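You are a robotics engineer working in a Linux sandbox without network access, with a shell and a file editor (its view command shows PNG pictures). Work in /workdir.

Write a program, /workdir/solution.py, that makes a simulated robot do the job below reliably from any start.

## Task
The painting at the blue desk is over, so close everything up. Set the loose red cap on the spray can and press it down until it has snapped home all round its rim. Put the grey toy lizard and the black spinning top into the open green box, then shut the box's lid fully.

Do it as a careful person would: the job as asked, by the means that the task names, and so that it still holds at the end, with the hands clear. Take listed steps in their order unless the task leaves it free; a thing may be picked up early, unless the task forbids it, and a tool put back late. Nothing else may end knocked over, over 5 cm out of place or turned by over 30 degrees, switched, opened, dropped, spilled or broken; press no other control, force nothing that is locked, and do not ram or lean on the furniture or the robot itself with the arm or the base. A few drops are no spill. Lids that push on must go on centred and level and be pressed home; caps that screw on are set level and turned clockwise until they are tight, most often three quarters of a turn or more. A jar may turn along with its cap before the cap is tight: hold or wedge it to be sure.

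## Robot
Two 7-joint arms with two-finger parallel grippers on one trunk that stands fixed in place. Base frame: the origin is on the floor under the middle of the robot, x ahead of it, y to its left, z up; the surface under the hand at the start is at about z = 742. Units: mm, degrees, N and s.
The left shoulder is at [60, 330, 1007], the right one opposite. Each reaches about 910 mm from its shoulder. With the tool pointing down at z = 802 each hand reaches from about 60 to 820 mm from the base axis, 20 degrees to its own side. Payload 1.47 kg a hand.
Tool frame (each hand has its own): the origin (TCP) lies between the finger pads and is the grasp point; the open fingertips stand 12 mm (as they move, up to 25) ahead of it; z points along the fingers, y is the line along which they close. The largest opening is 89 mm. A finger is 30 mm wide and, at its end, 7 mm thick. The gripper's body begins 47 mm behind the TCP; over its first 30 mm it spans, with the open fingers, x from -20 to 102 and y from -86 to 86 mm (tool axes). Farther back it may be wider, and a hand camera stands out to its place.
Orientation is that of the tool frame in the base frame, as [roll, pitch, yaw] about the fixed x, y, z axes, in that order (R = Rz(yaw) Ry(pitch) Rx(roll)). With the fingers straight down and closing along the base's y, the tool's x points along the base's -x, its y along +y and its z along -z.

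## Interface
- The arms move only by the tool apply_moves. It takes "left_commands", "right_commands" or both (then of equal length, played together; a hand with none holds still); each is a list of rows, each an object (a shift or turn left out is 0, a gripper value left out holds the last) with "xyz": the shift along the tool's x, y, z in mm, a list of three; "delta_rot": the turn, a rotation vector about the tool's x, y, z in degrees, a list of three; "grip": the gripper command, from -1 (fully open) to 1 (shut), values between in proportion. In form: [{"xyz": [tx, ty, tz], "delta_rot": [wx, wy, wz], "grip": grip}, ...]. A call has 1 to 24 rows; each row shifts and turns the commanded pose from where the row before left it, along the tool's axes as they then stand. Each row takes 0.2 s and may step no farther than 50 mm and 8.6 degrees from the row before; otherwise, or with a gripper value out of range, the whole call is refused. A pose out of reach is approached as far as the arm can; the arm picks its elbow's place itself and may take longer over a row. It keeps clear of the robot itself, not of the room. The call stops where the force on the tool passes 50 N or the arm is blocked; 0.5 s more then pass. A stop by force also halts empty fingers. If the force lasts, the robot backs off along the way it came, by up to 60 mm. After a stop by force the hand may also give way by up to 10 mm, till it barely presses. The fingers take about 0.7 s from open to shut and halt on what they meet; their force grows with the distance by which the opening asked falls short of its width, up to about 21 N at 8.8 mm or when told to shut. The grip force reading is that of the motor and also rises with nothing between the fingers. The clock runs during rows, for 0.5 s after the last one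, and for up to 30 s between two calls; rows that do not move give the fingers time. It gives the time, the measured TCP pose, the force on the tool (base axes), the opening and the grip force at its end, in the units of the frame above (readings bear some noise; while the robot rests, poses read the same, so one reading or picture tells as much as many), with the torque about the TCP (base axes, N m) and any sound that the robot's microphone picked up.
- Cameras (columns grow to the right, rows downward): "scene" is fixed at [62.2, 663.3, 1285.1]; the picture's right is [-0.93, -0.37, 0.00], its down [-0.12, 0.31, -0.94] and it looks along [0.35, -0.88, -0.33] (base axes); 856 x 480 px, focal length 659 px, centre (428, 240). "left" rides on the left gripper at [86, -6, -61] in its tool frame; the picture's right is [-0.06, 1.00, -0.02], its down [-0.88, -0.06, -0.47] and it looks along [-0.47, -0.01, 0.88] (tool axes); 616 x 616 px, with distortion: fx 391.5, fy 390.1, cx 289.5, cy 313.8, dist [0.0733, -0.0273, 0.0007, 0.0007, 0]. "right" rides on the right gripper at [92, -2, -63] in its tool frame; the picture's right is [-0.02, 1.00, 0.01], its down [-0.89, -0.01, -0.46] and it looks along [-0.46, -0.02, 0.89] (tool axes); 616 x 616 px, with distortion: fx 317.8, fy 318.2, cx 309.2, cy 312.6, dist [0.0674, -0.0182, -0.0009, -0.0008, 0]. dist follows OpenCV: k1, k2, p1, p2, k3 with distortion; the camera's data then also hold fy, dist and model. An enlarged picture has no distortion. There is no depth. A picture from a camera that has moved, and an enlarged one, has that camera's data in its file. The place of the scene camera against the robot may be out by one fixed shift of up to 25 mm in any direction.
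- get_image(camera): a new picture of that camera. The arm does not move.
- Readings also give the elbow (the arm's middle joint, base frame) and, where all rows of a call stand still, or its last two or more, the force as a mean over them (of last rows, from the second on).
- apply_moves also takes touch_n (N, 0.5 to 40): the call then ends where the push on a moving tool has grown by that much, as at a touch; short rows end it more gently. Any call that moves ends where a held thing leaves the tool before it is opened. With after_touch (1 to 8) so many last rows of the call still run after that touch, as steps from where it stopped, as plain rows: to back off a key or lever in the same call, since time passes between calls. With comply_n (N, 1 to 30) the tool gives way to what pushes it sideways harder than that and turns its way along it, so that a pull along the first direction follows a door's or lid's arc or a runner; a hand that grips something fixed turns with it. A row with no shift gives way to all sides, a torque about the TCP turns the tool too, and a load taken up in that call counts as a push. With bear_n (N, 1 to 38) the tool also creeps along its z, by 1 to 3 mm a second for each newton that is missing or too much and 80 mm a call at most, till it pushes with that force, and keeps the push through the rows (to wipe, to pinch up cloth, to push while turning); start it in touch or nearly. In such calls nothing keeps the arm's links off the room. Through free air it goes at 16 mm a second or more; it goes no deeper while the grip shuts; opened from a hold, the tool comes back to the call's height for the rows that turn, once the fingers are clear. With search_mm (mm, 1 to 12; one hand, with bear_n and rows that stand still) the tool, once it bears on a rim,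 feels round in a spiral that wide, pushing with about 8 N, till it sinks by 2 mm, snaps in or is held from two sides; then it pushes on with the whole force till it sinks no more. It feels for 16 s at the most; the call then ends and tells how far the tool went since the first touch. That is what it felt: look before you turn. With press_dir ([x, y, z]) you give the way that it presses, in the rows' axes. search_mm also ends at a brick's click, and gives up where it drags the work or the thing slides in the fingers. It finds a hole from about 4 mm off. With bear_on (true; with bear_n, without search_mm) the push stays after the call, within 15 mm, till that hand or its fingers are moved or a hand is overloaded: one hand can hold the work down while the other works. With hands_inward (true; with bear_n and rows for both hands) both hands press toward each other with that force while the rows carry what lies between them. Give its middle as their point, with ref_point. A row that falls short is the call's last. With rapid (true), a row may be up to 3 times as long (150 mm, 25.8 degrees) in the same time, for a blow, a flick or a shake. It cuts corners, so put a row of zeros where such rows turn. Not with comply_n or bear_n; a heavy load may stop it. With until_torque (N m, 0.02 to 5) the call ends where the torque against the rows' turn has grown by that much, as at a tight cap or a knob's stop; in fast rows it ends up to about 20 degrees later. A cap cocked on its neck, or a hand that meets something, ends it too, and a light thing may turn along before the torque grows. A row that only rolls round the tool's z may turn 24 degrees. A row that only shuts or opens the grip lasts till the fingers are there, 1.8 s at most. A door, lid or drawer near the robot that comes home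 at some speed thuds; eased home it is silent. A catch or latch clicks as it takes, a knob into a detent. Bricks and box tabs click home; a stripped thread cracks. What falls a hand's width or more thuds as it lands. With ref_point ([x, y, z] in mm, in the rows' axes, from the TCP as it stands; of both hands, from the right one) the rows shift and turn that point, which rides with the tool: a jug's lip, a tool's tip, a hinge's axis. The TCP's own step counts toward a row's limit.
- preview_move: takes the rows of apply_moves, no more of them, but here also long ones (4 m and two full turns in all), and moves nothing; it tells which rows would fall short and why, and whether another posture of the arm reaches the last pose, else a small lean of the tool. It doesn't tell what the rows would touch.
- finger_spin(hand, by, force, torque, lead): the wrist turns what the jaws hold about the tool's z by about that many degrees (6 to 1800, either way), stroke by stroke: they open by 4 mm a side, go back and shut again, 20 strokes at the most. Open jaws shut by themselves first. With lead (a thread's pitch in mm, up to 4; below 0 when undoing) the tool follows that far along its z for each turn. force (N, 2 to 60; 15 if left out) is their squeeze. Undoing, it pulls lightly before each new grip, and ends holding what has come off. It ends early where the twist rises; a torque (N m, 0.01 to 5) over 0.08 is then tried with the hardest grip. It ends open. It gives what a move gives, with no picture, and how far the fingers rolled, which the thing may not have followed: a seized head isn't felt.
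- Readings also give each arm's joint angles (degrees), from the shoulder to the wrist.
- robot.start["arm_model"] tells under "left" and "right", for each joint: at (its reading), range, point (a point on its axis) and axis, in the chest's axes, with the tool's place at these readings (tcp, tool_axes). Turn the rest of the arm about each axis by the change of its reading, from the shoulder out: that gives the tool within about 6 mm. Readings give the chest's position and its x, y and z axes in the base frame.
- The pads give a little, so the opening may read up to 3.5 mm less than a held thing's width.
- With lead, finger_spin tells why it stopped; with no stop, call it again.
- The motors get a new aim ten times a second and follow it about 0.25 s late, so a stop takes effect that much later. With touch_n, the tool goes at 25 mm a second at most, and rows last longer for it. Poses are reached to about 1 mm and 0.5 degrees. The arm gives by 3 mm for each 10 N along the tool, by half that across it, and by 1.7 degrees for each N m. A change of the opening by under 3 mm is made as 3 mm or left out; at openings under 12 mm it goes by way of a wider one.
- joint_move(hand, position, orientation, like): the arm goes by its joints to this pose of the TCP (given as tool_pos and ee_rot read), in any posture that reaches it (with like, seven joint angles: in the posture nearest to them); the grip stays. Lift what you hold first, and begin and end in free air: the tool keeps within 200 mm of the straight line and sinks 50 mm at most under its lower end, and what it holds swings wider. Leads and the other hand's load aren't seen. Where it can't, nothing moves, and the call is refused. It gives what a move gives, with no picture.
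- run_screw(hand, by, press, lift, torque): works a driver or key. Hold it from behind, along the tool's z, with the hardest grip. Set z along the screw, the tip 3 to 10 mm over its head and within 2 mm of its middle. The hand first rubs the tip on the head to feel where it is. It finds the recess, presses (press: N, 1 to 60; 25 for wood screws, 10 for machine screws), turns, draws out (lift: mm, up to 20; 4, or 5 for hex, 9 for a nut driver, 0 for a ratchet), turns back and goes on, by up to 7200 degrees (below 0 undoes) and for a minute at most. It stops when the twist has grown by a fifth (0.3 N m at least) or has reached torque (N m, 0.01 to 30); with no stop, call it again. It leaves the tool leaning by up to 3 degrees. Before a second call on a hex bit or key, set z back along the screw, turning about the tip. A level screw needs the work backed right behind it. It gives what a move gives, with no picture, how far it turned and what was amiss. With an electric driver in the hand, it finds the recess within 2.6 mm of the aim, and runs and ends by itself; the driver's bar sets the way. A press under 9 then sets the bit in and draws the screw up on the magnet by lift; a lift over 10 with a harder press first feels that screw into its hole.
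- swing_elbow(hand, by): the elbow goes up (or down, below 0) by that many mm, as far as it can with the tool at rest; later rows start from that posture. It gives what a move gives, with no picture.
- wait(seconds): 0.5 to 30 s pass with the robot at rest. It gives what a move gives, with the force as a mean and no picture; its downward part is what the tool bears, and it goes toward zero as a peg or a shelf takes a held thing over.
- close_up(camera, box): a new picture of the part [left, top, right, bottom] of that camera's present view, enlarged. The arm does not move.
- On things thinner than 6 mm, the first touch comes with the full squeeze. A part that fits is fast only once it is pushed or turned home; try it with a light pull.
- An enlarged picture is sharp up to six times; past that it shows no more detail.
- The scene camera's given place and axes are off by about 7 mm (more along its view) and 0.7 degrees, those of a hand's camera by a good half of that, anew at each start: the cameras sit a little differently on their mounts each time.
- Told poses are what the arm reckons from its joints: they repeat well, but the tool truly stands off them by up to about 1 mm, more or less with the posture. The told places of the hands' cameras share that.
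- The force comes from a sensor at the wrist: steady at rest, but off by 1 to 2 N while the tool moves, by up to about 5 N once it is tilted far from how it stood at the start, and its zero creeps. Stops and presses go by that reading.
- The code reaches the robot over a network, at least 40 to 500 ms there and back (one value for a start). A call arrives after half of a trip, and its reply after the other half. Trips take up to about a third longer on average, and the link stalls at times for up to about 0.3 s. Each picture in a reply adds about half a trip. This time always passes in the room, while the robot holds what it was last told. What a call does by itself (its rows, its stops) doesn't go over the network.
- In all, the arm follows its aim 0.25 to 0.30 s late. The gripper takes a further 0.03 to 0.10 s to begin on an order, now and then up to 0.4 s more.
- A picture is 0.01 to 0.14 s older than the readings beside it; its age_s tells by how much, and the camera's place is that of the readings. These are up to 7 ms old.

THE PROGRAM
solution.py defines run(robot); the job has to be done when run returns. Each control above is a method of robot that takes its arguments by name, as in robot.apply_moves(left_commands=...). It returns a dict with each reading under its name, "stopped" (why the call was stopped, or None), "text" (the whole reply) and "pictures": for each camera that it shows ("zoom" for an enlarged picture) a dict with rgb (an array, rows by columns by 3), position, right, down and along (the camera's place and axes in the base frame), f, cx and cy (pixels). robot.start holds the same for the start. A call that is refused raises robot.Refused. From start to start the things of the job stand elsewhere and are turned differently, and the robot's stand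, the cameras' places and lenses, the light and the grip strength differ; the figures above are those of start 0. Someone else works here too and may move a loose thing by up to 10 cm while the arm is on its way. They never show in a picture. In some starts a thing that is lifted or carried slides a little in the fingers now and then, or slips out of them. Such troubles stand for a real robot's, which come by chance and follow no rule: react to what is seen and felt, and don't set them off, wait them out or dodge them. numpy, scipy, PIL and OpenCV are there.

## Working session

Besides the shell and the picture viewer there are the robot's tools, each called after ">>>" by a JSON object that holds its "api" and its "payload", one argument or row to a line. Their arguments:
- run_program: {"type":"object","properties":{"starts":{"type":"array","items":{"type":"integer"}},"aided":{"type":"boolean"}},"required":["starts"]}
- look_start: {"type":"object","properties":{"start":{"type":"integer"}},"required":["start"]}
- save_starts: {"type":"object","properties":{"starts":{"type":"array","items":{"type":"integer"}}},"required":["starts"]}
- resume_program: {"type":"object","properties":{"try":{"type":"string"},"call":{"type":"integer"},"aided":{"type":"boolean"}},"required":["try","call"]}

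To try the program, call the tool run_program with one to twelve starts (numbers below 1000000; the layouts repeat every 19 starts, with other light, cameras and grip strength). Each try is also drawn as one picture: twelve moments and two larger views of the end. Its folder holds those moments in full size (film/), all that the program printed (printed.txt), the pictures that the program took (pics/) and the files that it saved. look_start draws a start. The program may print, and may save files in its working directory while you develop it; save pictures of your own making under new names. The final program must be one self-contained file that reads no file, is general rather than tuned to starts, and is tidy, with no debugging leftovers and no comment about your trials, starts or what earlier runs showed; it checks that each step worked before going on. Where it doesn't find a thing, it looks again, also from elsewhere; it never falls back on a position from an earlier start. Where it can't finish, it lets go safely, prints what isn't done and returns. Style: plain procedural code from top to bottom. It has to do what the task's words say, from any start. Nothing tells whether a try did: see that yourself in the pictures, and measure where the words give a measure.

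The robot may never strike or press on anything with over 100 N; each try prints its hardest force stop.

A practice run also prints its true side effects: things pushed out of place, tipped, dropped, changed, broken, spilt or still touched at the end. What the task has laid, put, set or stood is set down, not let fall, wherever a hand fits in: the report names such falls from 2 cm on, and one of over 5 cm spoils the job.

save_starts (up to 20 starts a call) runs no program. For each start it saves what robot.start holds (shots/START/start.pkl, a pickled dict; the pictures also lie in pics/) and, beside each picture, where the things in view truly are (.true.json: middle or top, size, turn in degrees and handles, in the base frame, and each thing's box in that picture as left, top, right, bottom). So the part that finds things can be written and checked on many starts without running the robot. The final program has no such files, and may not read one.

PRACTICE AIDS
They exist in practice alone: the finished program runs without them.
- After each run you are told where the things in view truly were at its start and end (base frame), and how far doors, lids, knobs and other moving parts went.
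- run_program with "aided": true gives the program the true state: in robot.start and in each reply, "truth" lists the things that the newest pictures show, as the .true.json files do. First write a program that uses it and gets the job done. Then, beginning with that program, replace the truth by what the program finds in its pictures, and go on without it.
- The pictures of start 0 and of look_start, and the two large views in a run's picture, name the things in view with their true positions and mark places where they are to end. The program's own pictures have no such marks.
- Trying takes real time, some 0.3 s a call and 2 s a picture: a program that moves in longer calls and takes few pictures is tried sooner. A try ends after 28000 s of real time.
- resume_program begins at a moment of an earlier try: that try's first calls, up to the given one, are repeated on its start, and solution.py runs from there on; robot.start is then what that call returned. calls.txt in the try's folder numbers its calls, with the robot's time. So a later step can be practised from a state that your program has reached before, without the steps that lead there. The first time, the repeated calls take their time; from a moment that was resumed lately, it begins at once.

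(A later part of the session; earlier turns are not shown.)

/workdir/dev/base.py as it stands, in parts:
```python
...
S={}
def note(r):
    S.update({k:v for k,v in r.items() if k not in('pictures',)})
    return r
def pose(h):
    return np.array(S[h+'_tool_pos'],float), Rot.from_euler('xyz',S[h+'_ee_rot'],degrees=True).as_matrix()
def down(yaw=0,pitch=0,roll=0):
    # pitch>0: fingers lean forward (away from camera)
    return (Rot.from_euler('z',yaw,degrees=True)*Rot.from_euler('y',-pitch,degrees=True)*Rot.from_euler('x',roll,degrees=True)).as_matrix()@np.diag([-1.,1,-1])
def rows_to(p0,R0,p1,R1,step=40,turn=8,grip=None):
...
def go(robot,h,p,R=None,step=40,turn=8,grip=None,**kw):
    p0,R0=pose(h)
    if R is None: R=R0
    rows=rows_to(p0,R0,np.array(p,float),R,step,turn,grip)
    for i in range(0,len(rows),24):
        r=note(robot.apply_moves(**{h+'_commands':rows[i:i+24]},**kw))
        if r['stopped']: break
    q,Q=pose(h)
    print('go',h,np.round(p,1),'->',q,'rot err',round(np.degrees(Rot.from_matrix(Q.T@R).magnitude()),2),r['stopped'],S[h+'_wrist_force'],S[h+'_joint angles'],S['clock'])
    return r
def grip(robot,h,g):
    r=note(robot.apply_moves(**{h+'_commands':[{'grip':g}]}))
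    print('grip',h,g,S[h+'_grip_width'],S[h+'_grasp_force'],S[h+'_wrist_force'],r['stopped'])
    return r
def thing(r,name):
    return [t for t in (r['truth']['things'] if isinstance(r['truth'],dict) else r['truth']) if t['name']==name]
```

View /workdir/v/a.png

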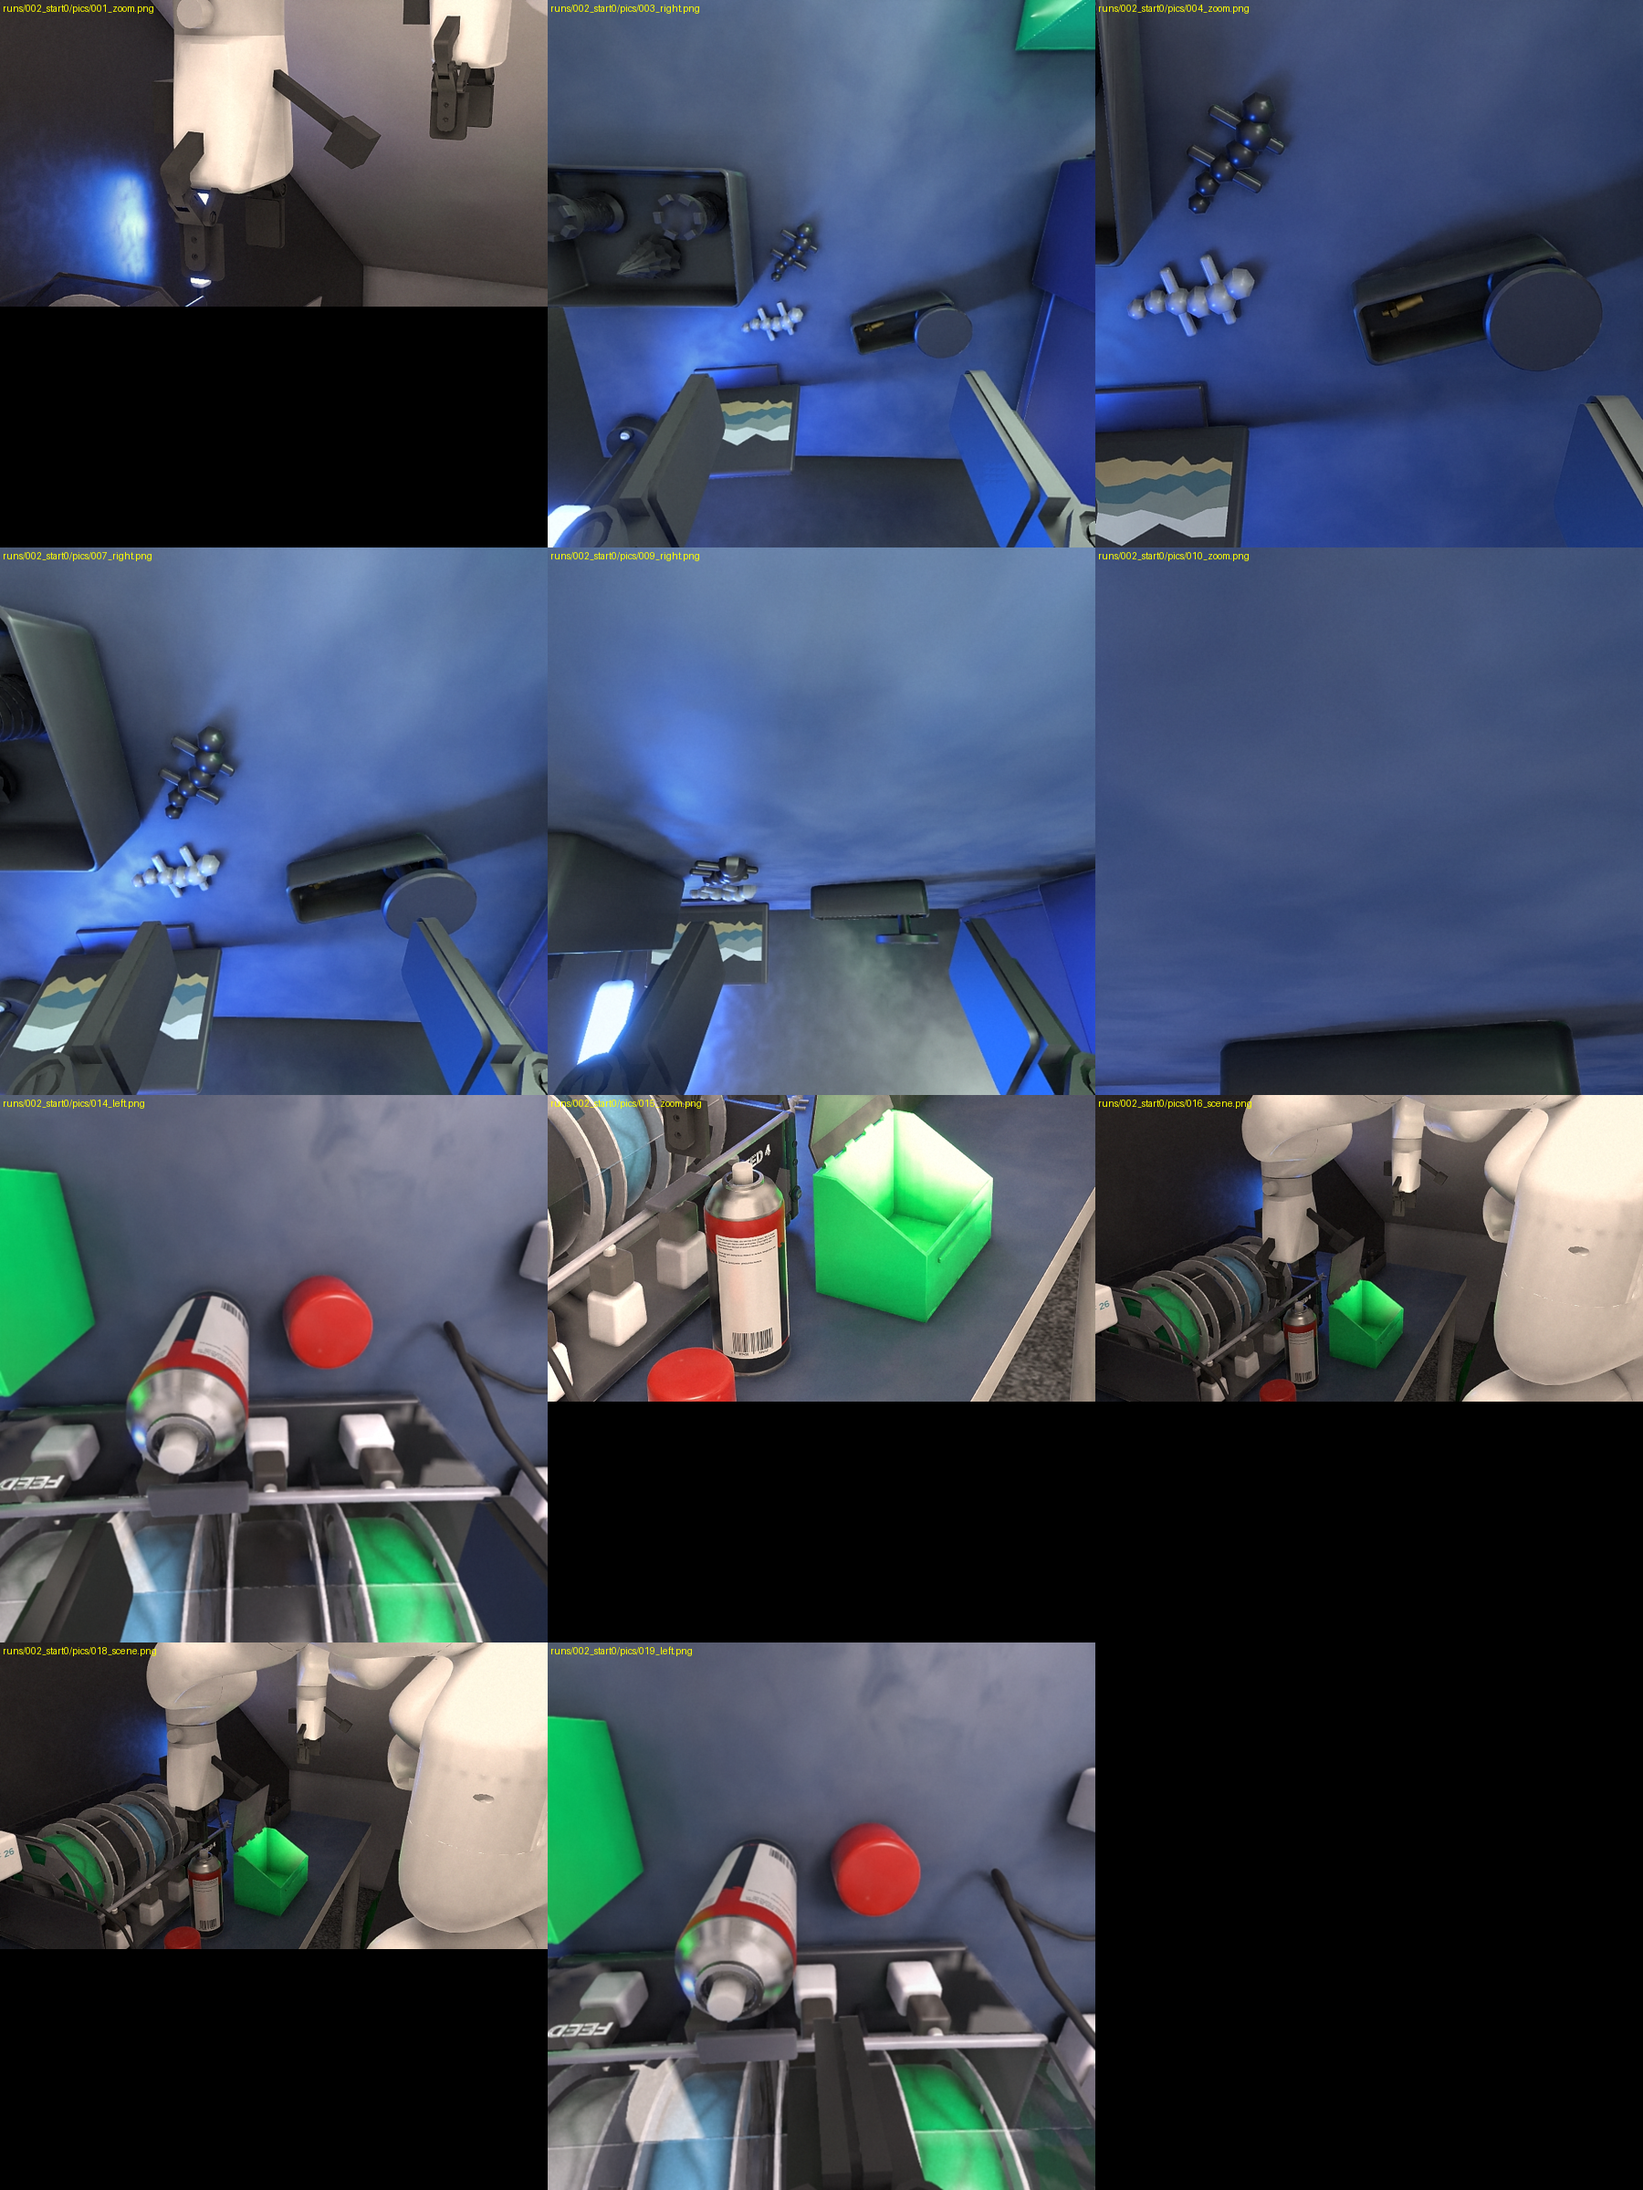

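View /workdir/runs/002_start0/film.png

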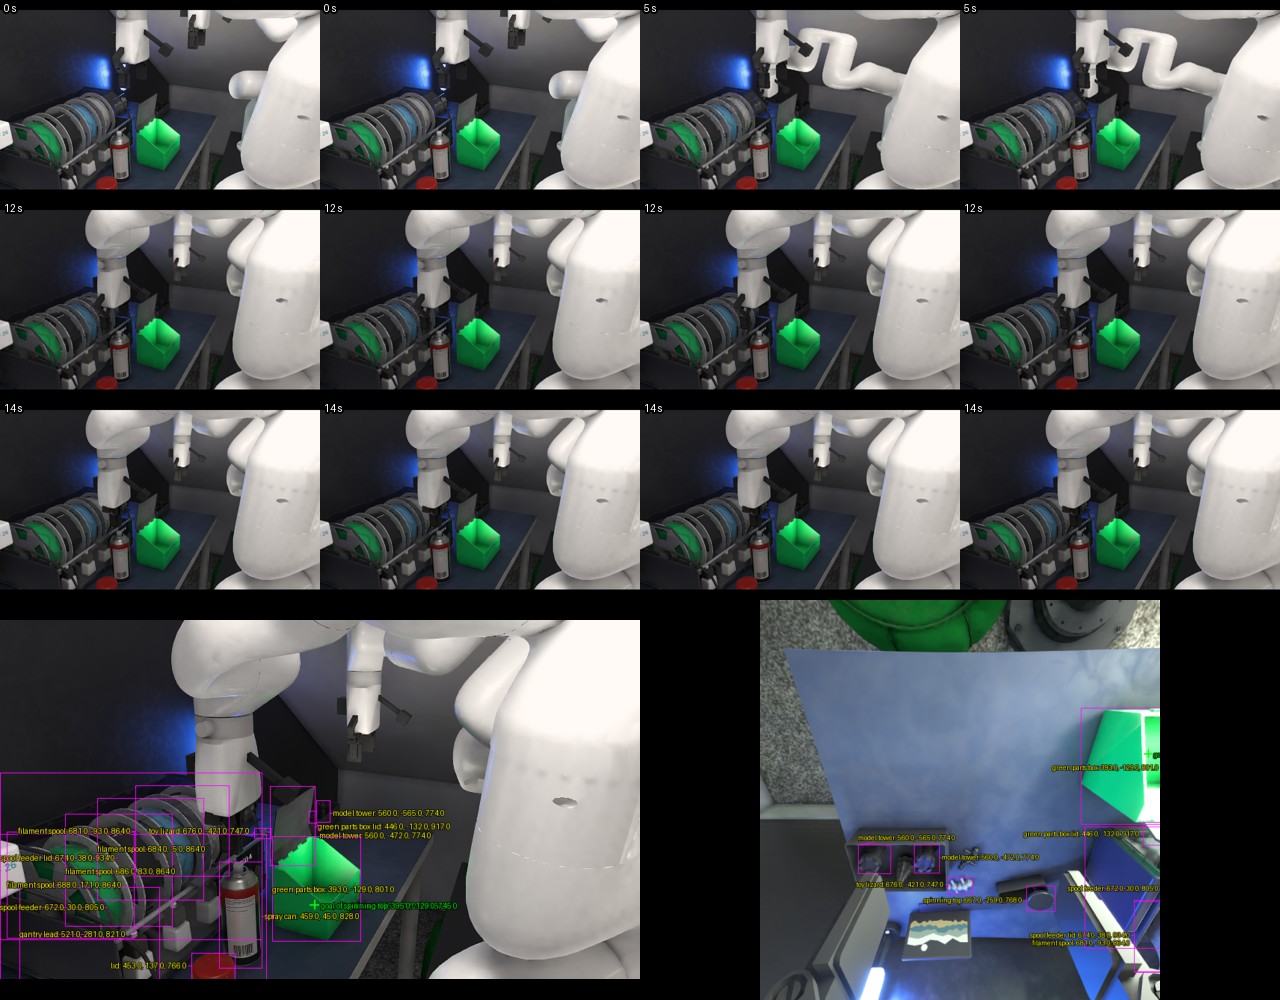

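```bash
cd /workdir; python3 -c "
from PIL import Image
p='runs/002_start0/pics/'
M=Image.new('RGB',(1712,1080))
M.paste(Image.open(p+'001_zoom.png'),(0,0))
M.paste(Image.open(p+'015_zoom.png'),(856,0))
M.paste(Image.open(p+'009_right.png').crop((330,340,480,490)).resize((600,600),3),(0,480))
M.paste(Image.open(p+'007_right.png').crop((400,300,550,450)).resize((600,600),3).point(lambda v:min(255,v*2)),(600,480))
M.paste(Image.open(p+'018_scene.png').crop((220,150,420,390)).resize((500,600),3).point(lambda v:min(255,int(255*(v/255)**.6))),(1200,480))
M.save('v/a.png')
"
```

```text
(no output)
```

View /workdir/v/a.png

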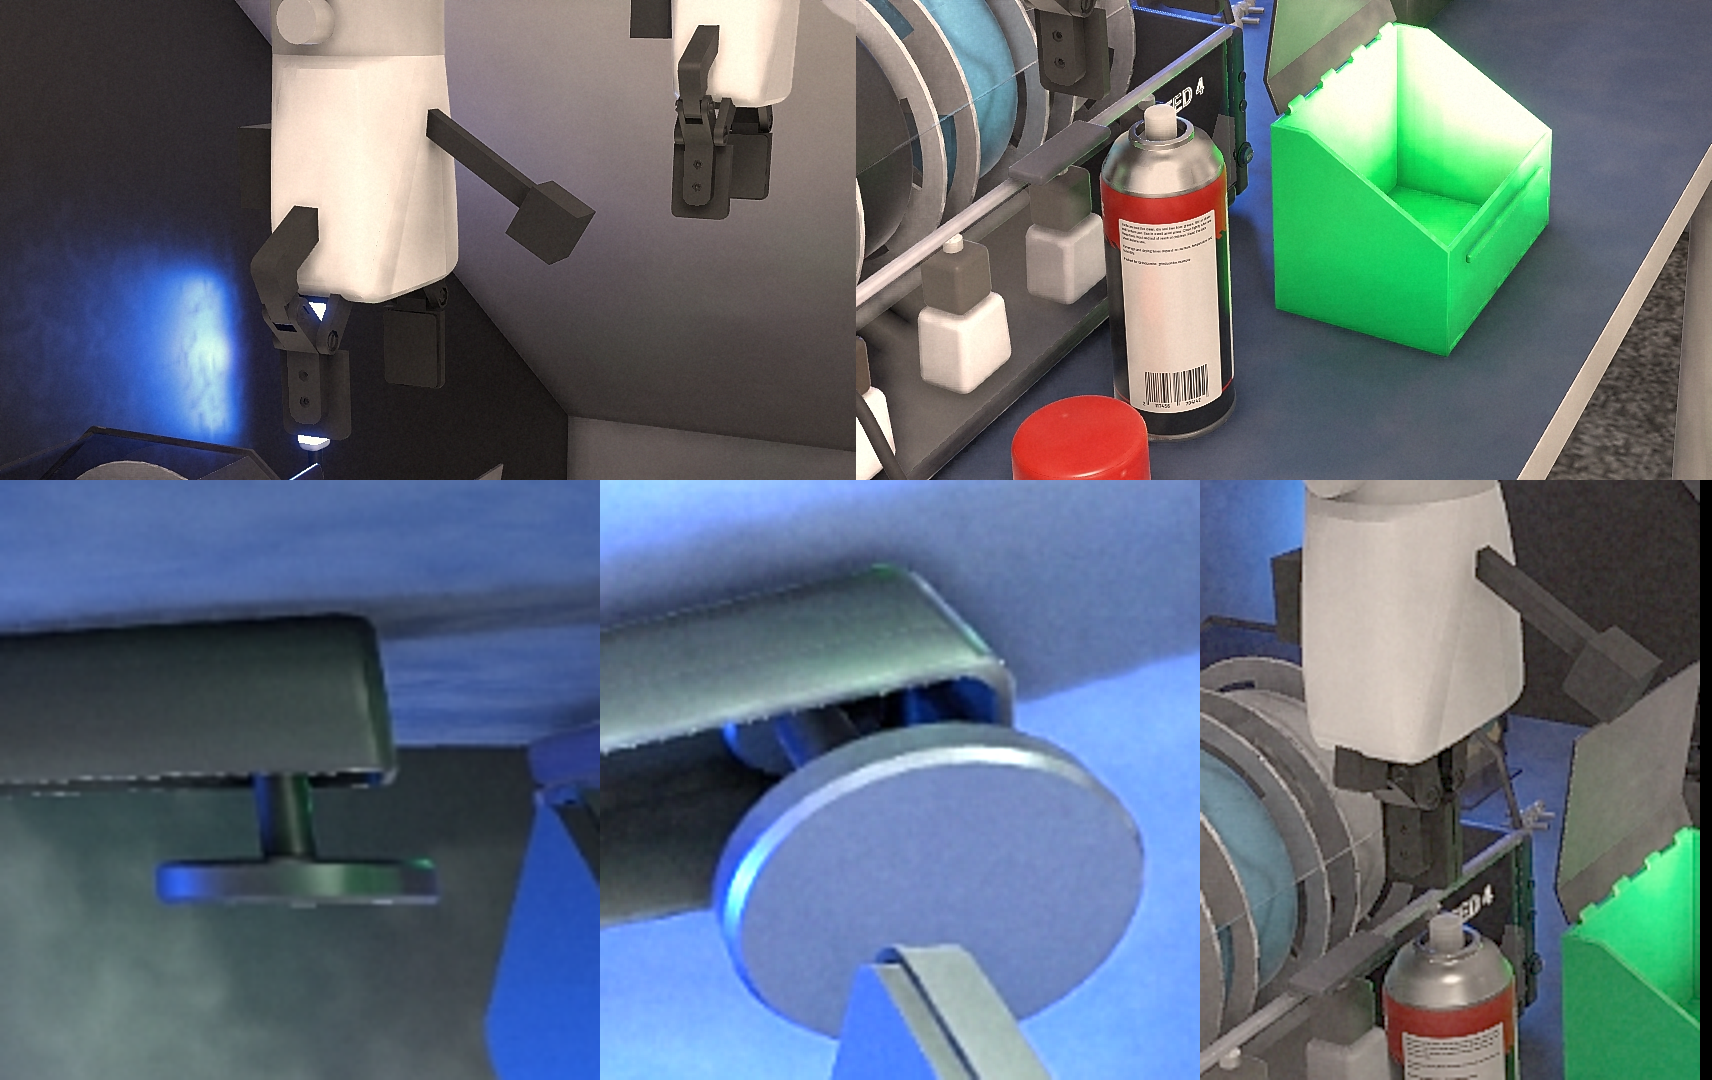

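```bash
cd /workdir; cat > dev/cam.py <<'E'
import numpy as np, cv2, json
from PIL import Image
def load(p):
    d=json.load(open(p+'.json'))
    for k in ['position','right','down','along','dist']:
        if k in d: d[k]=np.array(d[k],float)
    d['rgb']=np.array(Image.open(p+'.png').convert('RGB')); return d
def K(p): return np.array([[p['f'],0,p['cx']],[0,p.get('fy',p['f']),p['cy']],[0,0,1.]])
def A(p): return np.c_[p['right'],p['down'],p['along']]
def rays(p,px):
    n=cv2.undistortPoints(np.array(px,float).reshape(-1,1,2),K(p),p.get('dist',np.zeros(5))).reshape(-1,2)
    return np.c_[n,np.ones(len(n))]@A(p).T
def hit(p,px,o,n):
    d=rays(p,px); return p['position']+d*(((np.array(o)-p['position'])@n)/(d@n))[:,None]
def proj(p,X):
    c=(np.array(X,float).reshape(-1,3)-p['position'])@A(p)
    return cv2.projectPoints(c,np.zeros(3),np.zeros(3),K(p),p.get('dist',np.zeros(5)))[0].reshape(-1,2)
E
cd dev; python3 -c "
from cam import *
np.set_printoptions(precision=1,suppress=True)
p=load('../runs/002_start0/pics/015_zoom')
a=np.radians(-3); u=np.array([np.cos(a),np.sin(a),0]); v=np.array([-np.sin(a),np.cos(a),0]); c=np.array([395,-129,742.])
px=np.array([(1273,121),(1315,131),(1447,248),(1449,354),(1275,308),(1283,110),(1267,80)])-[856,0]
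X=hit(p,px,c+79*v,v); print(np.c_[(X-c)@u,X[:,2]-742])
px=np.array([(1395,25),(1428,28),(1551,128),(1548,228)])-[856,0]
X=hit(p,px,c-79*v,v); print(np.c_[(X-c)@u,X[:,2]-742])
c=np.array([459,45,742.]); n=c-p['position']; n[2]=0; n/=np.linalg.norm(n); r=np.cross(n,[0,0,1])
px=np.array([(1144,108),(1178,108),(1130,130),(1194,127),(1102,168),(1226,160),(1100,180),(1227,172),(1117,400),(1236,395)])-[856,0]
X=hit(p,px,c,n); print(np.c_[(X-c)@r,X[:,2]-742])
p=load('../runs/002_start0/pics/001_zoom')
c=np.array([383.1,80.4,1100.6]); n=c-p['position']; n[2]=0; n/=np.linalg.norm(n); r=np.cross(n,[0,0,1])
X=hit(p,[(273,55),(444,55),(271,190),(458,250)],c,n); print(np.c_[(X-c)@r,X[:,2]-c[2]],r)
print(hit(p,[(430,115),(550,220),(594,211),(550,264),(241,128),(241,200)],c,np.array([0,1,0]))-c)
"; cat ../runs/002_start0/printed.txt | cut -c1-300 | head -3
```

```text
[[ 38.2 127.3]
 [ 11.2 126.9]
 [-69.8  72.5]
 [-71.4   4. ]
 [ 41.3   2.8]
 [ 31.4 135.7]
 [ 41.1 152.3]]
[[ 37.2 123. ]
 [ 13.6 125.3]
 [-72.4  71.8]
 [-72.4  -1. ]]
[[ -0.4 177.3]
 [ 16.6 175.6]
 [ -8.1 165.6]
 [ 24.1 164. ]
 [-23.4 145.4]
 [ 39.6 143.4]
 [-24.9 138.6]
 [ 39.8 136.3]
 [-24.9   4.1]
 [ 39.   -1.9]]
[[-27.8 166.1]
 [ 50.  165.8]
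 [-32.3 105.9]
 [ 55.1  76.1]] [-0.9 -0.5  0. ]
[[ -47.3   -0.   140.7]
 [-105.4   -0.    96.9]
 [-126.    -0.   101.9]
 [-105.6   -0.    77.3]
 [  52.4   -0.   132.2]
 [  55.1   -0.    98.2]]
[{'name': 'spray can', 'centre': [459.0, 45.0, 828.0], 'size': [64.0, 64.0, 172.0], 'yaw': 94.0, 'tilt': 0, 'foot_top_z': [741.0, 914.0]}, {'name': 'toy lizard', 'centre': [676.0, -421.0, 747.0], 'size': [68.0, 40.0, 11.0], 'yaw': -72.0, 'tilt': 0, 'foot_top_z': [741.0, 752.0]}, {'name': 'green part
['Refused', 'start']
2.09 times; it has an f, cx and cy of its own dict_keys(['stopped', 'text', '2.09 times; it has an f, cx and cy of its own', 'truth', 'pictures']) {'position': array([  62.2,  663.3, 1285.1]), 'right': array([-0.9296, -0.3685,  0.    ]), 'down': array([-0.1234,  0.3113, -0.9423]), 'along': array([ 0
```

```bash
cd /workdir; cat >> dev/base.py <<'E'
def tip(w): return 12+np.sqrt(55**2-(w/2-8.9)**2)-42.04
def gcmd(w): return float(np.clip(1-2*w/88.7,-1,1))
def extra(r): return [l for l in r['text'].split('\n') if not l.startswith(('left_','right_','chest','clock','left joints','right joints'))]
def allthings(robot,cams=('scene','left','right')):
    T={}
    for c in cams:
        for t in robot.get_image(camera=c)['truth']: T.setdefault(t['name'],t)
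    return T
E
cat dev/base.py - > solution.py <<'E'
def run(robot):
    note(robot.start)
    can=thing(robot.start,'spray can')[0]; cap=thing(robot.start,'lid')[0]
    h='left'
    c=np.array(cap['centre']); top=cap['foot_top_z'][1]; D=cap['size'][0]; Hc=cap['size'][2]
    z=top-32+tip(D)
    go(robot,h,[c[0],c[1],900],down(0))
    for i in range(3): go(robot,h,[c[0],c[1],900],down(0))
    for i in range(2):
        r=note(robot.apply_moves(left_commands=[{'xyz':[0,0,0]}])); print(S['left_tool_pos'],extra(r))
    p0,R0=pose(h)
    print(robot.preview_move(left_commands=rows_to(p0,R0,np.array([830,300,770.]),down(60),1000,400)))
    print(robot.preview_move(left_commands=rows_to(p0,R0,np.array([600,300,770.]),down(60),1000,400))['text'])
    r=go(robot,h,[c[0],c[1],z],down(0),touch_n=4); print(extra(r))
    r=grip(robot,h,1); print(extra(r))
    k=np.array(can['centre']); kt=can['foot_top_z'][1]
    off=z-cap['foot_top_z'][0]
    go(robot,h,[c[0],c[1],kt+off+15],down(0))
    go(robot,h,[k[0],k[1],kt+off+15],down(0))
    go(robot,h,[k[0],k[1],kt+off+5],down(0))
    T=allthings(robot,('scene','left')); print(T.get('lid'),T.get('spray can'))
    r=go(robot,h,[k[0],k[1],kt+off-50],down(0),step=3,touch_n=3); print(extra(r))
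    print('rim height',S['left_tool_pos'][2]-off-can['foot_top_z'][0])
    for i in range(16):
        r=note(robot.apply_moves(left_commands=[{'xyz':[0,0,1]},{},{}])); print(S['left_tool_pos'],S['left_wrist_force'],S['left_ft_torque'],extra(r),thing(r,'lid'))
        if r['stopped'] or S['left_wrist_force'][2]>42: break
    r=note(robot.apply_moves(left_commands=[{'xyz':[0,0,-10]},{},{}])); print(S['left_tool_pos'],S['left_wrist_force'])
    grip(robot,h,-1)
    go(robot,h,[k[0],k[1],kt+80],down(0))
    T=allthings(robot,('scene','left')); print(T.get('lid'),T.get('spray can'))
    grip(robot,h,1)
    r=go(robot,h,[k[0],k[1],kt+20],down(0),step=3,touch_n=3); print(extra(r))
    r=note(robot.apply_moves(left_commands=[{}]*10,bear_n=38)); print(S['left_tool_pos'],S['left_wrist_force'],extra(r))
    go(robot,h,[k[0],k[1],kt+80],down(0))
    T=allthings(robot,('scene','left')); print(T.get('lid'),T.get('spray can'))
E
```

```text
(no output)
```

>>> {"api": "run_program", "payload": {
  "starts": [5],
  "aided": true
}}

```text
start 5: the program ran to its end; ended at 59 s after 43 calls; force stops 0; side effects: the hand isn't clear of spray paint/cap; picture: runs/003_start5/film.png
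truly, at the start (base frame, mm): spray can middle [315.0, 62.0, 834.0], turned -139.0 degrees; toy lizard middle [640.0, -454.0, 748.0], turned -77.0 degrees; green parts box inside top [379.0, -124.0, 746.0], turned -104.0 degrees; spinning top middle [629.0, -319.0, 769.0], turned -18.0 degrees; green parts box lid middle [425.0, -136.0, 922.0], turned to 106.7 degrees (shut 0.0, open 112.0); spool feeder lid middle [675.0, -7.0, 935.0], turned to -0.0 degrees (shut 0.0, open 72.0); lid middle [481.0, 130.0, 769.0], turned -55.0 degrees; spool feeder dry button middle [508.0, -184.0, 777.0], slid to -0.0 (shut 0.0, open 3.0); gantry lead middle [538.0, 255.0, 822.0]; green parts box middle [376.0, -124.0, 803.0], turned -104.0 degrees; filament spool middle [670.0, -138.0, 865.0], turned -7.0 degrees; filament spool middle [691.0, 36.0, 865.0], turned -7.0 degrees; filament spool middle [702.0, 124.0, 865.0], turned 172.0 degrees; model tower middle [514.0, -503.0, 775.0], turned -97.0 degrees; open printer preheat button middle [418.0, 290.0, 768.0], slid to -0.0 (shut 0.0, open 3.0); filament spool middle [681.0, -51.0, 865.0], turned -7.0 degrees
truly, at the end (base frame, mm): spray can middle [315.0, 61.0, 834.0], turned -141.0 degrees; toy lizard middle [640.0, -454.0, 748.0], turned -77.0 degrees; green parts box inside top [379.0, -124.0, 746.0], turned -104.0 degrees; spinning top middle [629.0, -319.0, 769.0], turned -18.0 degrees; green parts box lid middle [425.0, -136.0, 922.0], turned to 106.7 degrees (shut 0.0, open 112.0); lid middle [315.0, 61.0, 920.0], turned -56.0 degrees; green parts box middle [376.0, -124.0, 803.0], turned -104.0 degrees; open printer preheat button middle [418.0, 290.0, 768.0], slid to -0.0 (shut 0.0, open 3.0); gantry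 lead middle [538.0, 255.0, 822.0]; open printer stop button middle [421.0, 318.0, 768.0], slid to -0.0 (shut 0.0, open 3.0); open printer start button middle [425.0, 345.0, 768.0], slid to -0.0 (shut 0.0, open 3.0); spool feeder lid middle [675.0, -7.0, 935.0], turned to -0.0 degrees (shut 0.0, open 72.0); spool feeder dry button middle [508.0, -184.0, 777.0], slid to -0.0 (shut 0.0, open 3.0); open printer next file button middle [428.0, 373.0, 768.0], slid to -0.0 (shut 0.0, open 3.0); filament spool middle [691.0, 36.0, 865.0], turned -7.0 degrees; filament spool middle [681.0, -51.0, 865.0], turned -7.0 degrees
truly, parts that move: green parts box lid turns from 0 (shut) to 112 (open) degrees: 106.7 at the start, 106.7 to 106.7 on the way, 106.7 at the end; spool feeder lid turns from 0 (shut) to 72 (open) degrees: -0 at the start, -0 to -0 on the way, -0 at the end; spool feeder dry button slides from 0 (shut) to 3 (open) mm: -0 at the start, -0 to -0 on the way, -0 at the end; open printer preheat button slides from 0 (shut) to 3 (open) mm: -0 at the start, -0 to -0 on the way, -0 at the end; open printer stop button slides from 0 (shut) to 3 (open) mm: -0 at the start, -0 to -0 on the way, -0 at the end; open printer start button slides from 0 (shut) to 3 (open) mm: -0 at the start, -0 to -0 on the way, -0 at the end; open printer next file button slides from 0 (shut) to 3 (open) mm: -0 at the start, -0 to -0 on the way, -0 at the end
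ize': [68.0, 68.0, 53.0], 'yaw': -55.0, 'tilt': 0, 'foot_top_z': [894.0, 947.0]}]
[316.0, 60.7, 933.6] [-4.0, 3.0, 17.3] [0.13, 0.16, 0.01] [] [{'name': 'lid', 'centre': [316.0, 60.0, 920.0], 'size': [68.0, 68.0, 53.0], 'yaw': -55.0, 'tilt': 0, 'foot_top_z': [894.0, 947.0]}]
[316.3, 60.5, 933.6] [-4.4, 3.1, 19.2] [0.21, 0.14, 0.01] [] [{'name': 'lid', 'centre': [316.0, 60.0, 920.0], 'size': [68.0, 68.0, 53.0], 'yaw': -55.0, 'tilt': 0, 'foot_top_z': [894.0, 947.0]}]
[316.8, 59.8, 933.6] [-4.6, 3.6, 20.9] [0.24, 0.12, 0.03] [] [{'name': 'lid', 'centre': [316.0, 60.0, 921.0], 'size': [68.0, 68.0, 53.0], 'yaw': -55.0, 'tilt': 0, 'foot_top_z': [894.0, 947.0]}]
[316.8, 59.7, 933.5] [-4.7, 4.0, 22.1] [0.27, 0.05, 0.03] [] [{'name': 'lid', 'centre': [316.0, 60.0, 921.0], 'size': [68.0, 68.0, 53.0], 'yaw': -55.0, 'tilt': 0, 'foot_top_z': [894.0, 947.0]}]
[317.0, 60.4, 929.9] [-2.7, 4.2, 17.8] [0.17, 0.05, 0.02] [] [{'name': 'lid', 'centre': [316.0, 60.0, 920.0], 'size': [68.0, 68.0, 53.0], 'yaw': -56.0, 'tilt': 0, 'foot_top_z': [894.0, 947.0]}]
[315.5, 61.3, 930.0] [1.0, -0.3, -0.2]
grip left -1 88.8 0.0 [-0.2, 0.0, -0.1] None
go left [ 315.   62. 1006.] -> [ 315.    62.2 1005.6] rot err 0.37 None [-0.4, 0.3, -0.4] [47.3, -20.9, -0.7, 131.4, -0.5, 69.2, -133.4] 48.8
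{'name': 'lid', 'centre': [314.0, 61.0, 920.0], 'size': [68.0, 68.0, 53.0], 'yaw': -56.0, 'tilt': 0, 'foot_top_z': [894.0, 947.0]} {'name': 'spray can', 'centre': [314.0, 61.0, 834.0], 'size': [68.0, 68.0, 184.0], 'yaw': -140.0, 'tilt': 0, 'foot_top_z': [742.0, 926.0]}
grip left 1 0.0 19.8 [-0.2, 0.0, 0.0] None
go left [315.  62. 946.] -> [315.4  62.  971.2] rot err 0.2 stopped in row 14 (left hand): the force on the tool changed by as much as was asked; the commanded pose now lies on the row's line, as far along as the tool got [-0.1, 0.3, 0.5] [47.3, -19.3, -0.8, 135.7, -0.3, 63.5, -133.5] 54.4
["stopped in row 14 (left hand): the force on the tool changed by as much as was asked; the commanded pose now lies on the row's line, as far along as the tool got"]
[318.0, 57.8, 971.4] [-6.4, 5.0, 37.9] []
go left [ 315.   62. 1006.] -> [312.1  65.4 982.2] rot err 0.97 None [-0.2, -0.1, -0.4] [47.1, -20.0, -0.4, 134.3, -0.6, 66.6, -132.8] 58.1
{'name': 'lid', 'centre': [315.0, 61.0, 920.0], 'size': [68.0, 68.0, 53.0], 'yaw': -56.0, 'tilt': 0, 'foot_top_z': [894.0, 947.0]} {'name': 'spray can', 'centre': [315.0, 61.0, 834.0], 'size': [68.0, 68.0, 184.0], 'yaw': -141.0, 'tilt': 0, 'foot_top_z': [742.0, 926.0]}
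```

```bash
cd /workdir; cut -c1-420 runs/003_start5/printed.txt | head -42
```

```text
go left [481. 130. 900.] -> [481.7 130.2 900.1] rot err 0.1 None [-0.1, -0.2, 0.2] [38.0, 4.1, -12.9, 123.8, 1.2, 52.3, -155.6] 2.1
go left [481. 130. 900.] -> [481.2 130.4 900. ] rot err 0.1 None [-0.1, 0.0, -0.1] [38.0, 4.0, -12.8, 124.0, 1.1, 52.2, -155.5] 3.0
go left [481. 130. 900.] -> [479.7 129.8 899.9] rot err 0.1 None [0.0, 0.0, 0.1] [38.1, 3.8, -12.8, 124.2, 1.0, 52.2, -155.4] 4.0
go left [481. 130. 900.] -> [481.4 130.5 900. ] rot err 0.4 None [0.0, 0.1, 0.1] [38.0, 4.0, -12.8, 123.9, 1.1, 52.2, -155.1] 4.9
[481.4, 130.3, 900.0] []
[481.4, 130.3, 900.0] []
{'stopped': None, 'text': 'left hand would fall short: row 1 (row 1: the arm is stretched; short by 56.0 mm and 8.0 degrees; no clear posture reaches the last pose from here; it does with the tool turned by [-15.0, -26.0, 0.0] degrees about the base axes)', 'left hand would fall short': 'row 1 (row 1: the arm is stretched; short by 56.0 mm and 8.0 degrees; no clear posture reaches the last pose from here; it does wit
every row is in reach
go left [481.  130.  781.9] -> [481.4 130.7 781.4] rot err 0.14 None [-0.1, 0.2, 0.3] [35.5, 17.5, -10.1, 129.2, 5.4, 33.7, -158.7] 12.7
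[]
grip left 1 66.9 23.8 [-0.3, 0.1, 0.1] None
[]
go left [481.  130.  980.9] -> [480.4 129.2 981.5] rot err 0.14 None [0.0, 0.3, 0.0] [35.0, -1.2, -9.4, 115.9, -0.3, 65.4, -154.3] 16.4
go left [315.   62.  980.9] -> [314.5  63.3 980.2] rot err 0.37 None [-0.1, 0.1, -0.1] [47.6, -20.0, -0.9, 134.9, -0.6, 65.1, -133.2] 18.3
go left [315.   62.  970.9] -> [315.2  61.4 970.5] rot err 0.41 None [0.0, 0.0, 0.0] [47.6, -19.1, -1.3, 135.6, -0.1, 63.6, -133.7] 19.2
{'name': 'lid', 'centre': [315.0, 61.0, 957.0], 'size': [68.0, 68.0, 53.0], 'yaw': -55.0, 'tilt': 0, 'foot_top_z': [931.0, 984.0]} {'name': 'spray can', 'centre': [315.0, 62.0, 834.0], 'size': [68.0, 68.0, 184.0], 'yaw': -139.0, 'tilt': 0, 'foot_top_z': [742.0, 926.0]}
go left [315.   62.  915.9] -> [315.2  61.3 936. ] rot err 0.51 stopped in row 14 (left hand): the force on the tool changed by as much as was asked; the commanded pose now lies on the row's line, as far along as the tool got [0.0, -1.1, -0.1] [47.5, -17.3, -1.1, 140.0, -0.1, 56.9, -133.2] 23.3
["stopped in row 14 (left hand): the force on the tool changed by as much as was asked; the commanded pose now lies on the row's line, as far along as the tool got"]
rim height 154.10136495569168
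[315.4, 61.2, 935.2] [-0.1, -0.9, 0.0] [-0.05, -0.01, 0.0] [] [{'name': 'lid', 'centre': [315.0, 61.0, 922.0], 'size': [68.0, 68.0, 53.0], 'yaw': -55.0, 'tilt': 0, 'foot_top_z': [895.0, 949.0]}]
[315.5, 61.1, 934.8] [-0.1, -0.3, 1.8] [-0.02, 0.01, 0.0] [] [{'name': 'lid', 'centre': [315.0, 61.0, 922.0], 'size': [68.0, 68.0, 53.0], 'yaw': -55.0, 'tilt': 0, 'foot_top_z': [895.0, 948.0]}]
[315.5, 61.0, 934.8] [-0.2, 0.0, 2.9] [0.0, 0.04, 0.0] [] [{'name': 'lid', 'centre': [315.0, 61.0, 922.0], 'size': [68.0, 68.0, 53.0], 'yaw': -55.0, 'tilt': 0, 'foot_top_z': [895.0, 948.0]}]
[315.7, 60.8, 934.7] [-0.4, 0.0, 4.3] [0.04, 0.06, 0.0] [] [{'name': 'lid', 'centre': [315.0, 61.0, 922.0], 'size': [68.0, 68.0, 53.0], 'yaw': -55.0, 'tilt': 0, 'foot_top_z': [895.0, 948.0]}]
[315.5, 60.6, 934.7] [0.1, 0.1, 5.8] [0.03, 0.07, -0.01] [] [{'name': 'lid', 'centre': [315.0, 60.0, 921.0], 'size': [68.0, 68.0, 53.0], 'yaw': -55.0, 'tilt': 0, 'foot_top_z': [895.0, 948.0]}]
[316.0, 60.6, 934.6] [-2.0, 0.2, 8.0] [0.04, 0.1, 0.0] [] [{'name': 'lid', 'centre': [316.0, 60.0, 921.0], 'size': [68.0, 68.0, 53.0], 'yaw': -55.0, 'tilt': 0, 'foot_top_z': [895.0, 948.0]}]
[316.0, 60.7, 934.6] [-1.6, 0.0, 9.4] [0.05, 0.12, 0.0] [] [{'name': 'lid', 'centre': [316.0, 61.0, 921.0], 'size': [68.0, 68.0, 53.0], 'yaw': -55.0, 'tilt': 0, 'foot_top_z': [895.0, 948.0]}]
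[315.9, 60.4, 934.5] [-2.2, 0.7, 11.6] [0.08, 0.11, -0.01] [] [{'name': 'lid', 'centre': [316.0, 60.0, 921.0], 'size': [68.0, 68.0, 53.0], 'yaw': -55.0, 'tilt': 0, 'foot_top_z': [895.0, 948.0]}]
[316.0, 60.4, 934.4] [-2.7, 1.4, 13.0] [0.07, 0.12, -0.01] [] [{'name': 'lid', 'centre': [316.0, 60.0, 921.0], 'size': [68.0, 68.0, 53.0], 'yaw': -55.0, 'tilt': 0, 'foot_top_z': [894.0, 948.0]}]
[315.8, 60.8, 933.5] [-3.8, 2.0, 14.1] [0.12, 0.13, 0.0] ['heard: snap'] [{'name': 'lid', 'centre': [315.0, 60.0, 920.0], 'size': [68.0, 68.0, 53.0], 'yaw': -55.0, 'tilt': 0, 'foot_top_z': [894.0, 947.0]}]
[315.8, 60.8, 933.6] [-3.8, 2.4, 15.6] [0.11, 0.14, 0.01] [] [{'name': 'lid', 'centre': [315.0, 60.0, 920.0], 'size': [68.0, 68.0, 53.0], 'yaw': -55.0, 'tilt': 0, 'foot_top_z': [894.0, 947.0]}]
[316.0, 60.7, 933.6] [-4.0, 3.0, 17.3] [0.13, 0.16, 0.01] [] [{'name': 'lid', 'centre': [316.0, 60.0, 920.0], 'size': [68.0, 68.0, 53.0], 'yaw': -55.0, 'tilt': 0, 'foot_top_z': [894.0, 947.0]}]
[316.3, 60.5, 933.6] [-4.4, 3.1, 19.2] [0.21, 0.14, 0.01] [] [{'name': 'lid', 'centre': [316.0, 60.0, 920.0], 'size': [68.0, 68.0, 53.0], 'yaw': -55.0, 'tilt': 0, 'foot_top_z': [894.0, 947.0]}]
[316.8, 59.8, 933.6] [-4.6, 3.6, 20.9] [0.24, 0.12, 0.03] [] [{'name': 'lid', 'centre': [316.0, 60.0, 921.0], 'size': [68.0, 68.0, 53.0], 'yaw': -55.0, 'tilt': 0, 'foot_top_z': [894.0, 947.0]}]
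[316.8, 59.7, 933.5] [-4.7, 4.0, 22.1] [0.27, 0.05, 0.03] [] [{'name': 'lid', 'centre': [316.0, 60.0, 921.0], 'size': [68.0, 68.0, 53.0], 'yaw': -55.0, 'tilt': 0, 'foot_top_z': [894.0, 947.0]}]
[317.0, 60.4, 929.9] [-2.7, 4.2, 17.8] [0.17, 0.05, 0.02] [] [{'name': 'lid', 'centre': [316.0, 60.0, 920.0], 'size': [68.0, 68.0, 53.0], 'yaw': -56.0, 'tilt': 0, 'foot_top_z': [894.0, 947.0]}]
[315.5, 61.3, 930.0] [1.0, -0.3, -0.2]
grip left -1 88.8 0.0 [-0.2, 0.0, -0.1] None
go left [ 315.   62. 1006.] -> [ 315.    62.2 1005.6] rot err 0.37 None [-0.4, 0.3, -0.4] [47.3, -20.9, -0.7, 131.4, -0.5, 69.2, -133.4] 48.8
{'name': 'lid', 'centre': [314.0, 61.0, 920.0], 'size': [68.0, 68.0, 53.0], 'yaw': -56.0, 'tilt': 0, 'foot_top_z': [894.0, 947.0]} {'name': 'spray can', 'centre': [314.0, 61.0, 834.0], 'size': [68.0, 68.0, 184.0], 'yaw': -140.0, 'tilt': 0, 'foot_top_z': [742.0, 926.0]}
grip left 1 0.0 19.8 [-0.2, 0.0, 0.0] None
go left [315.  62. 946.] -> [315.4  62.  971.2] rot err 0.2 stopped in row 14 (left hand): the force on the tool changed by as much as was asked; the commanded pose now lies on the row's line, as far along as the tool got [-0.1, 0.3, 0.5] [47.3, -19.3, -0.8, 135.7, -0.3, 63.5, -133.5] 54.4
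["stopped in row 14 (left hand): the force on the tool changed by as much as was asked; the commanded pose now lies on the row's line, as far along as the tool got"]
```

```bash
cd /workdir; cat >> dev/base.py <<'E'
def rel(robot,h,d,still=0,n=1,**kw):
    p,R=pose(h)
    return note(robot.apply_moves(**{h+'_commands':[{'xyz':(R.T@np.array(d,float)/n).tolist()}]*n+[{}]*still},**kw))
def short(r,name):
    return [(t['centre'],t.get('tilt'),t.get('yaw'),t.get('foot_top_z'),t.get('now')) for t in thing(r,name)]
E
sed -i "s/r\['stopped'\],S\[h+'_wrist_force'\],S\[h+'_joint angles'\],S\['clock'\])/(r['stopped'] or '')[:70],S[h+'_wrist_force'],S[h+'_joint angles'],r.get('heard',''))/" dev/base.py
cat dev/base.py - > solution.py <<'E'
def run(robot):
    note(robot.start)
    can=thing(robot.start,'spray can')[0]; cap=thing(robot.start,'lid')[0]
    h='left'
    c=np.array(cap['centre']); top=cap['foot_top_z'][1]; D=cap['size'][0]; Hc=cap['size'][2]
    z=top-32+tip(D)
    go(robot,h,[c[0],c[1],900],down(0))
    r=go(robot,h,[c[0],c[1],z],down(0),step=20)
    r=grip(robot,h,1)
    k=np.array(can['centre']); kt=can['foot_top_z'][1]
    off=z-cap['foot_top_z'][0]
    go(robot,h,[c[0],c[1],kt+off+15],down(0))
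    for e in [2,4,7,0]:
        go(robot,h,[k[0]+e,k[1],kt+off+10],down(0))
        T=allthings(robot,('scene',))
        r=go(robot,h,[k[0]+e,k[1],kt+off-50],down(0),step=3,touch_n=3)
        print(e,'rim height',S['left_tool_pos'][2]-off-can['foot_top_z'][0],short(r,'lid'),short(r,'spray can'))
        if e:
            r=rel(robot,h,[0,0,45],n=5,still=3); print(short(r,'lid'),short(r,'spray can'))
            k=np.array(thing(r,'spray can')[0]['centre'])
    grip(robot,h,-1)
    go(robot,h,[k[0],k[1],kt+80],down(0))
    grip(robot,h,1)
    for dy in [28,-28,0]:
        go(robot,h,[k[0],k[1]+dy,kt+55],down(0))
        r=go(robot,h,[k[0],k[1]+dy,kt+20],down(0),step=3,touch_n=3)
        p0=pose(h)[0]; tot=np.zeros(3)
        for i in range(12):
            d=np.r_[(p0-pose(h)[0])[:2],-3]; tot+=d
            r=rel(robot,h,d,2); print(S['left_tool_pos'],S['left_wrist_force'],r.get('heard'),short(r,'lid'),short(r,'spray can'))
            if S['left_wrist_force'][2]>30: break
        rel(robot,h,-tot+[0,0,8],n=4)
    go(robot,h,[k[0],k[1],kt+150],down(0))
E
```

```text
(no output)
```

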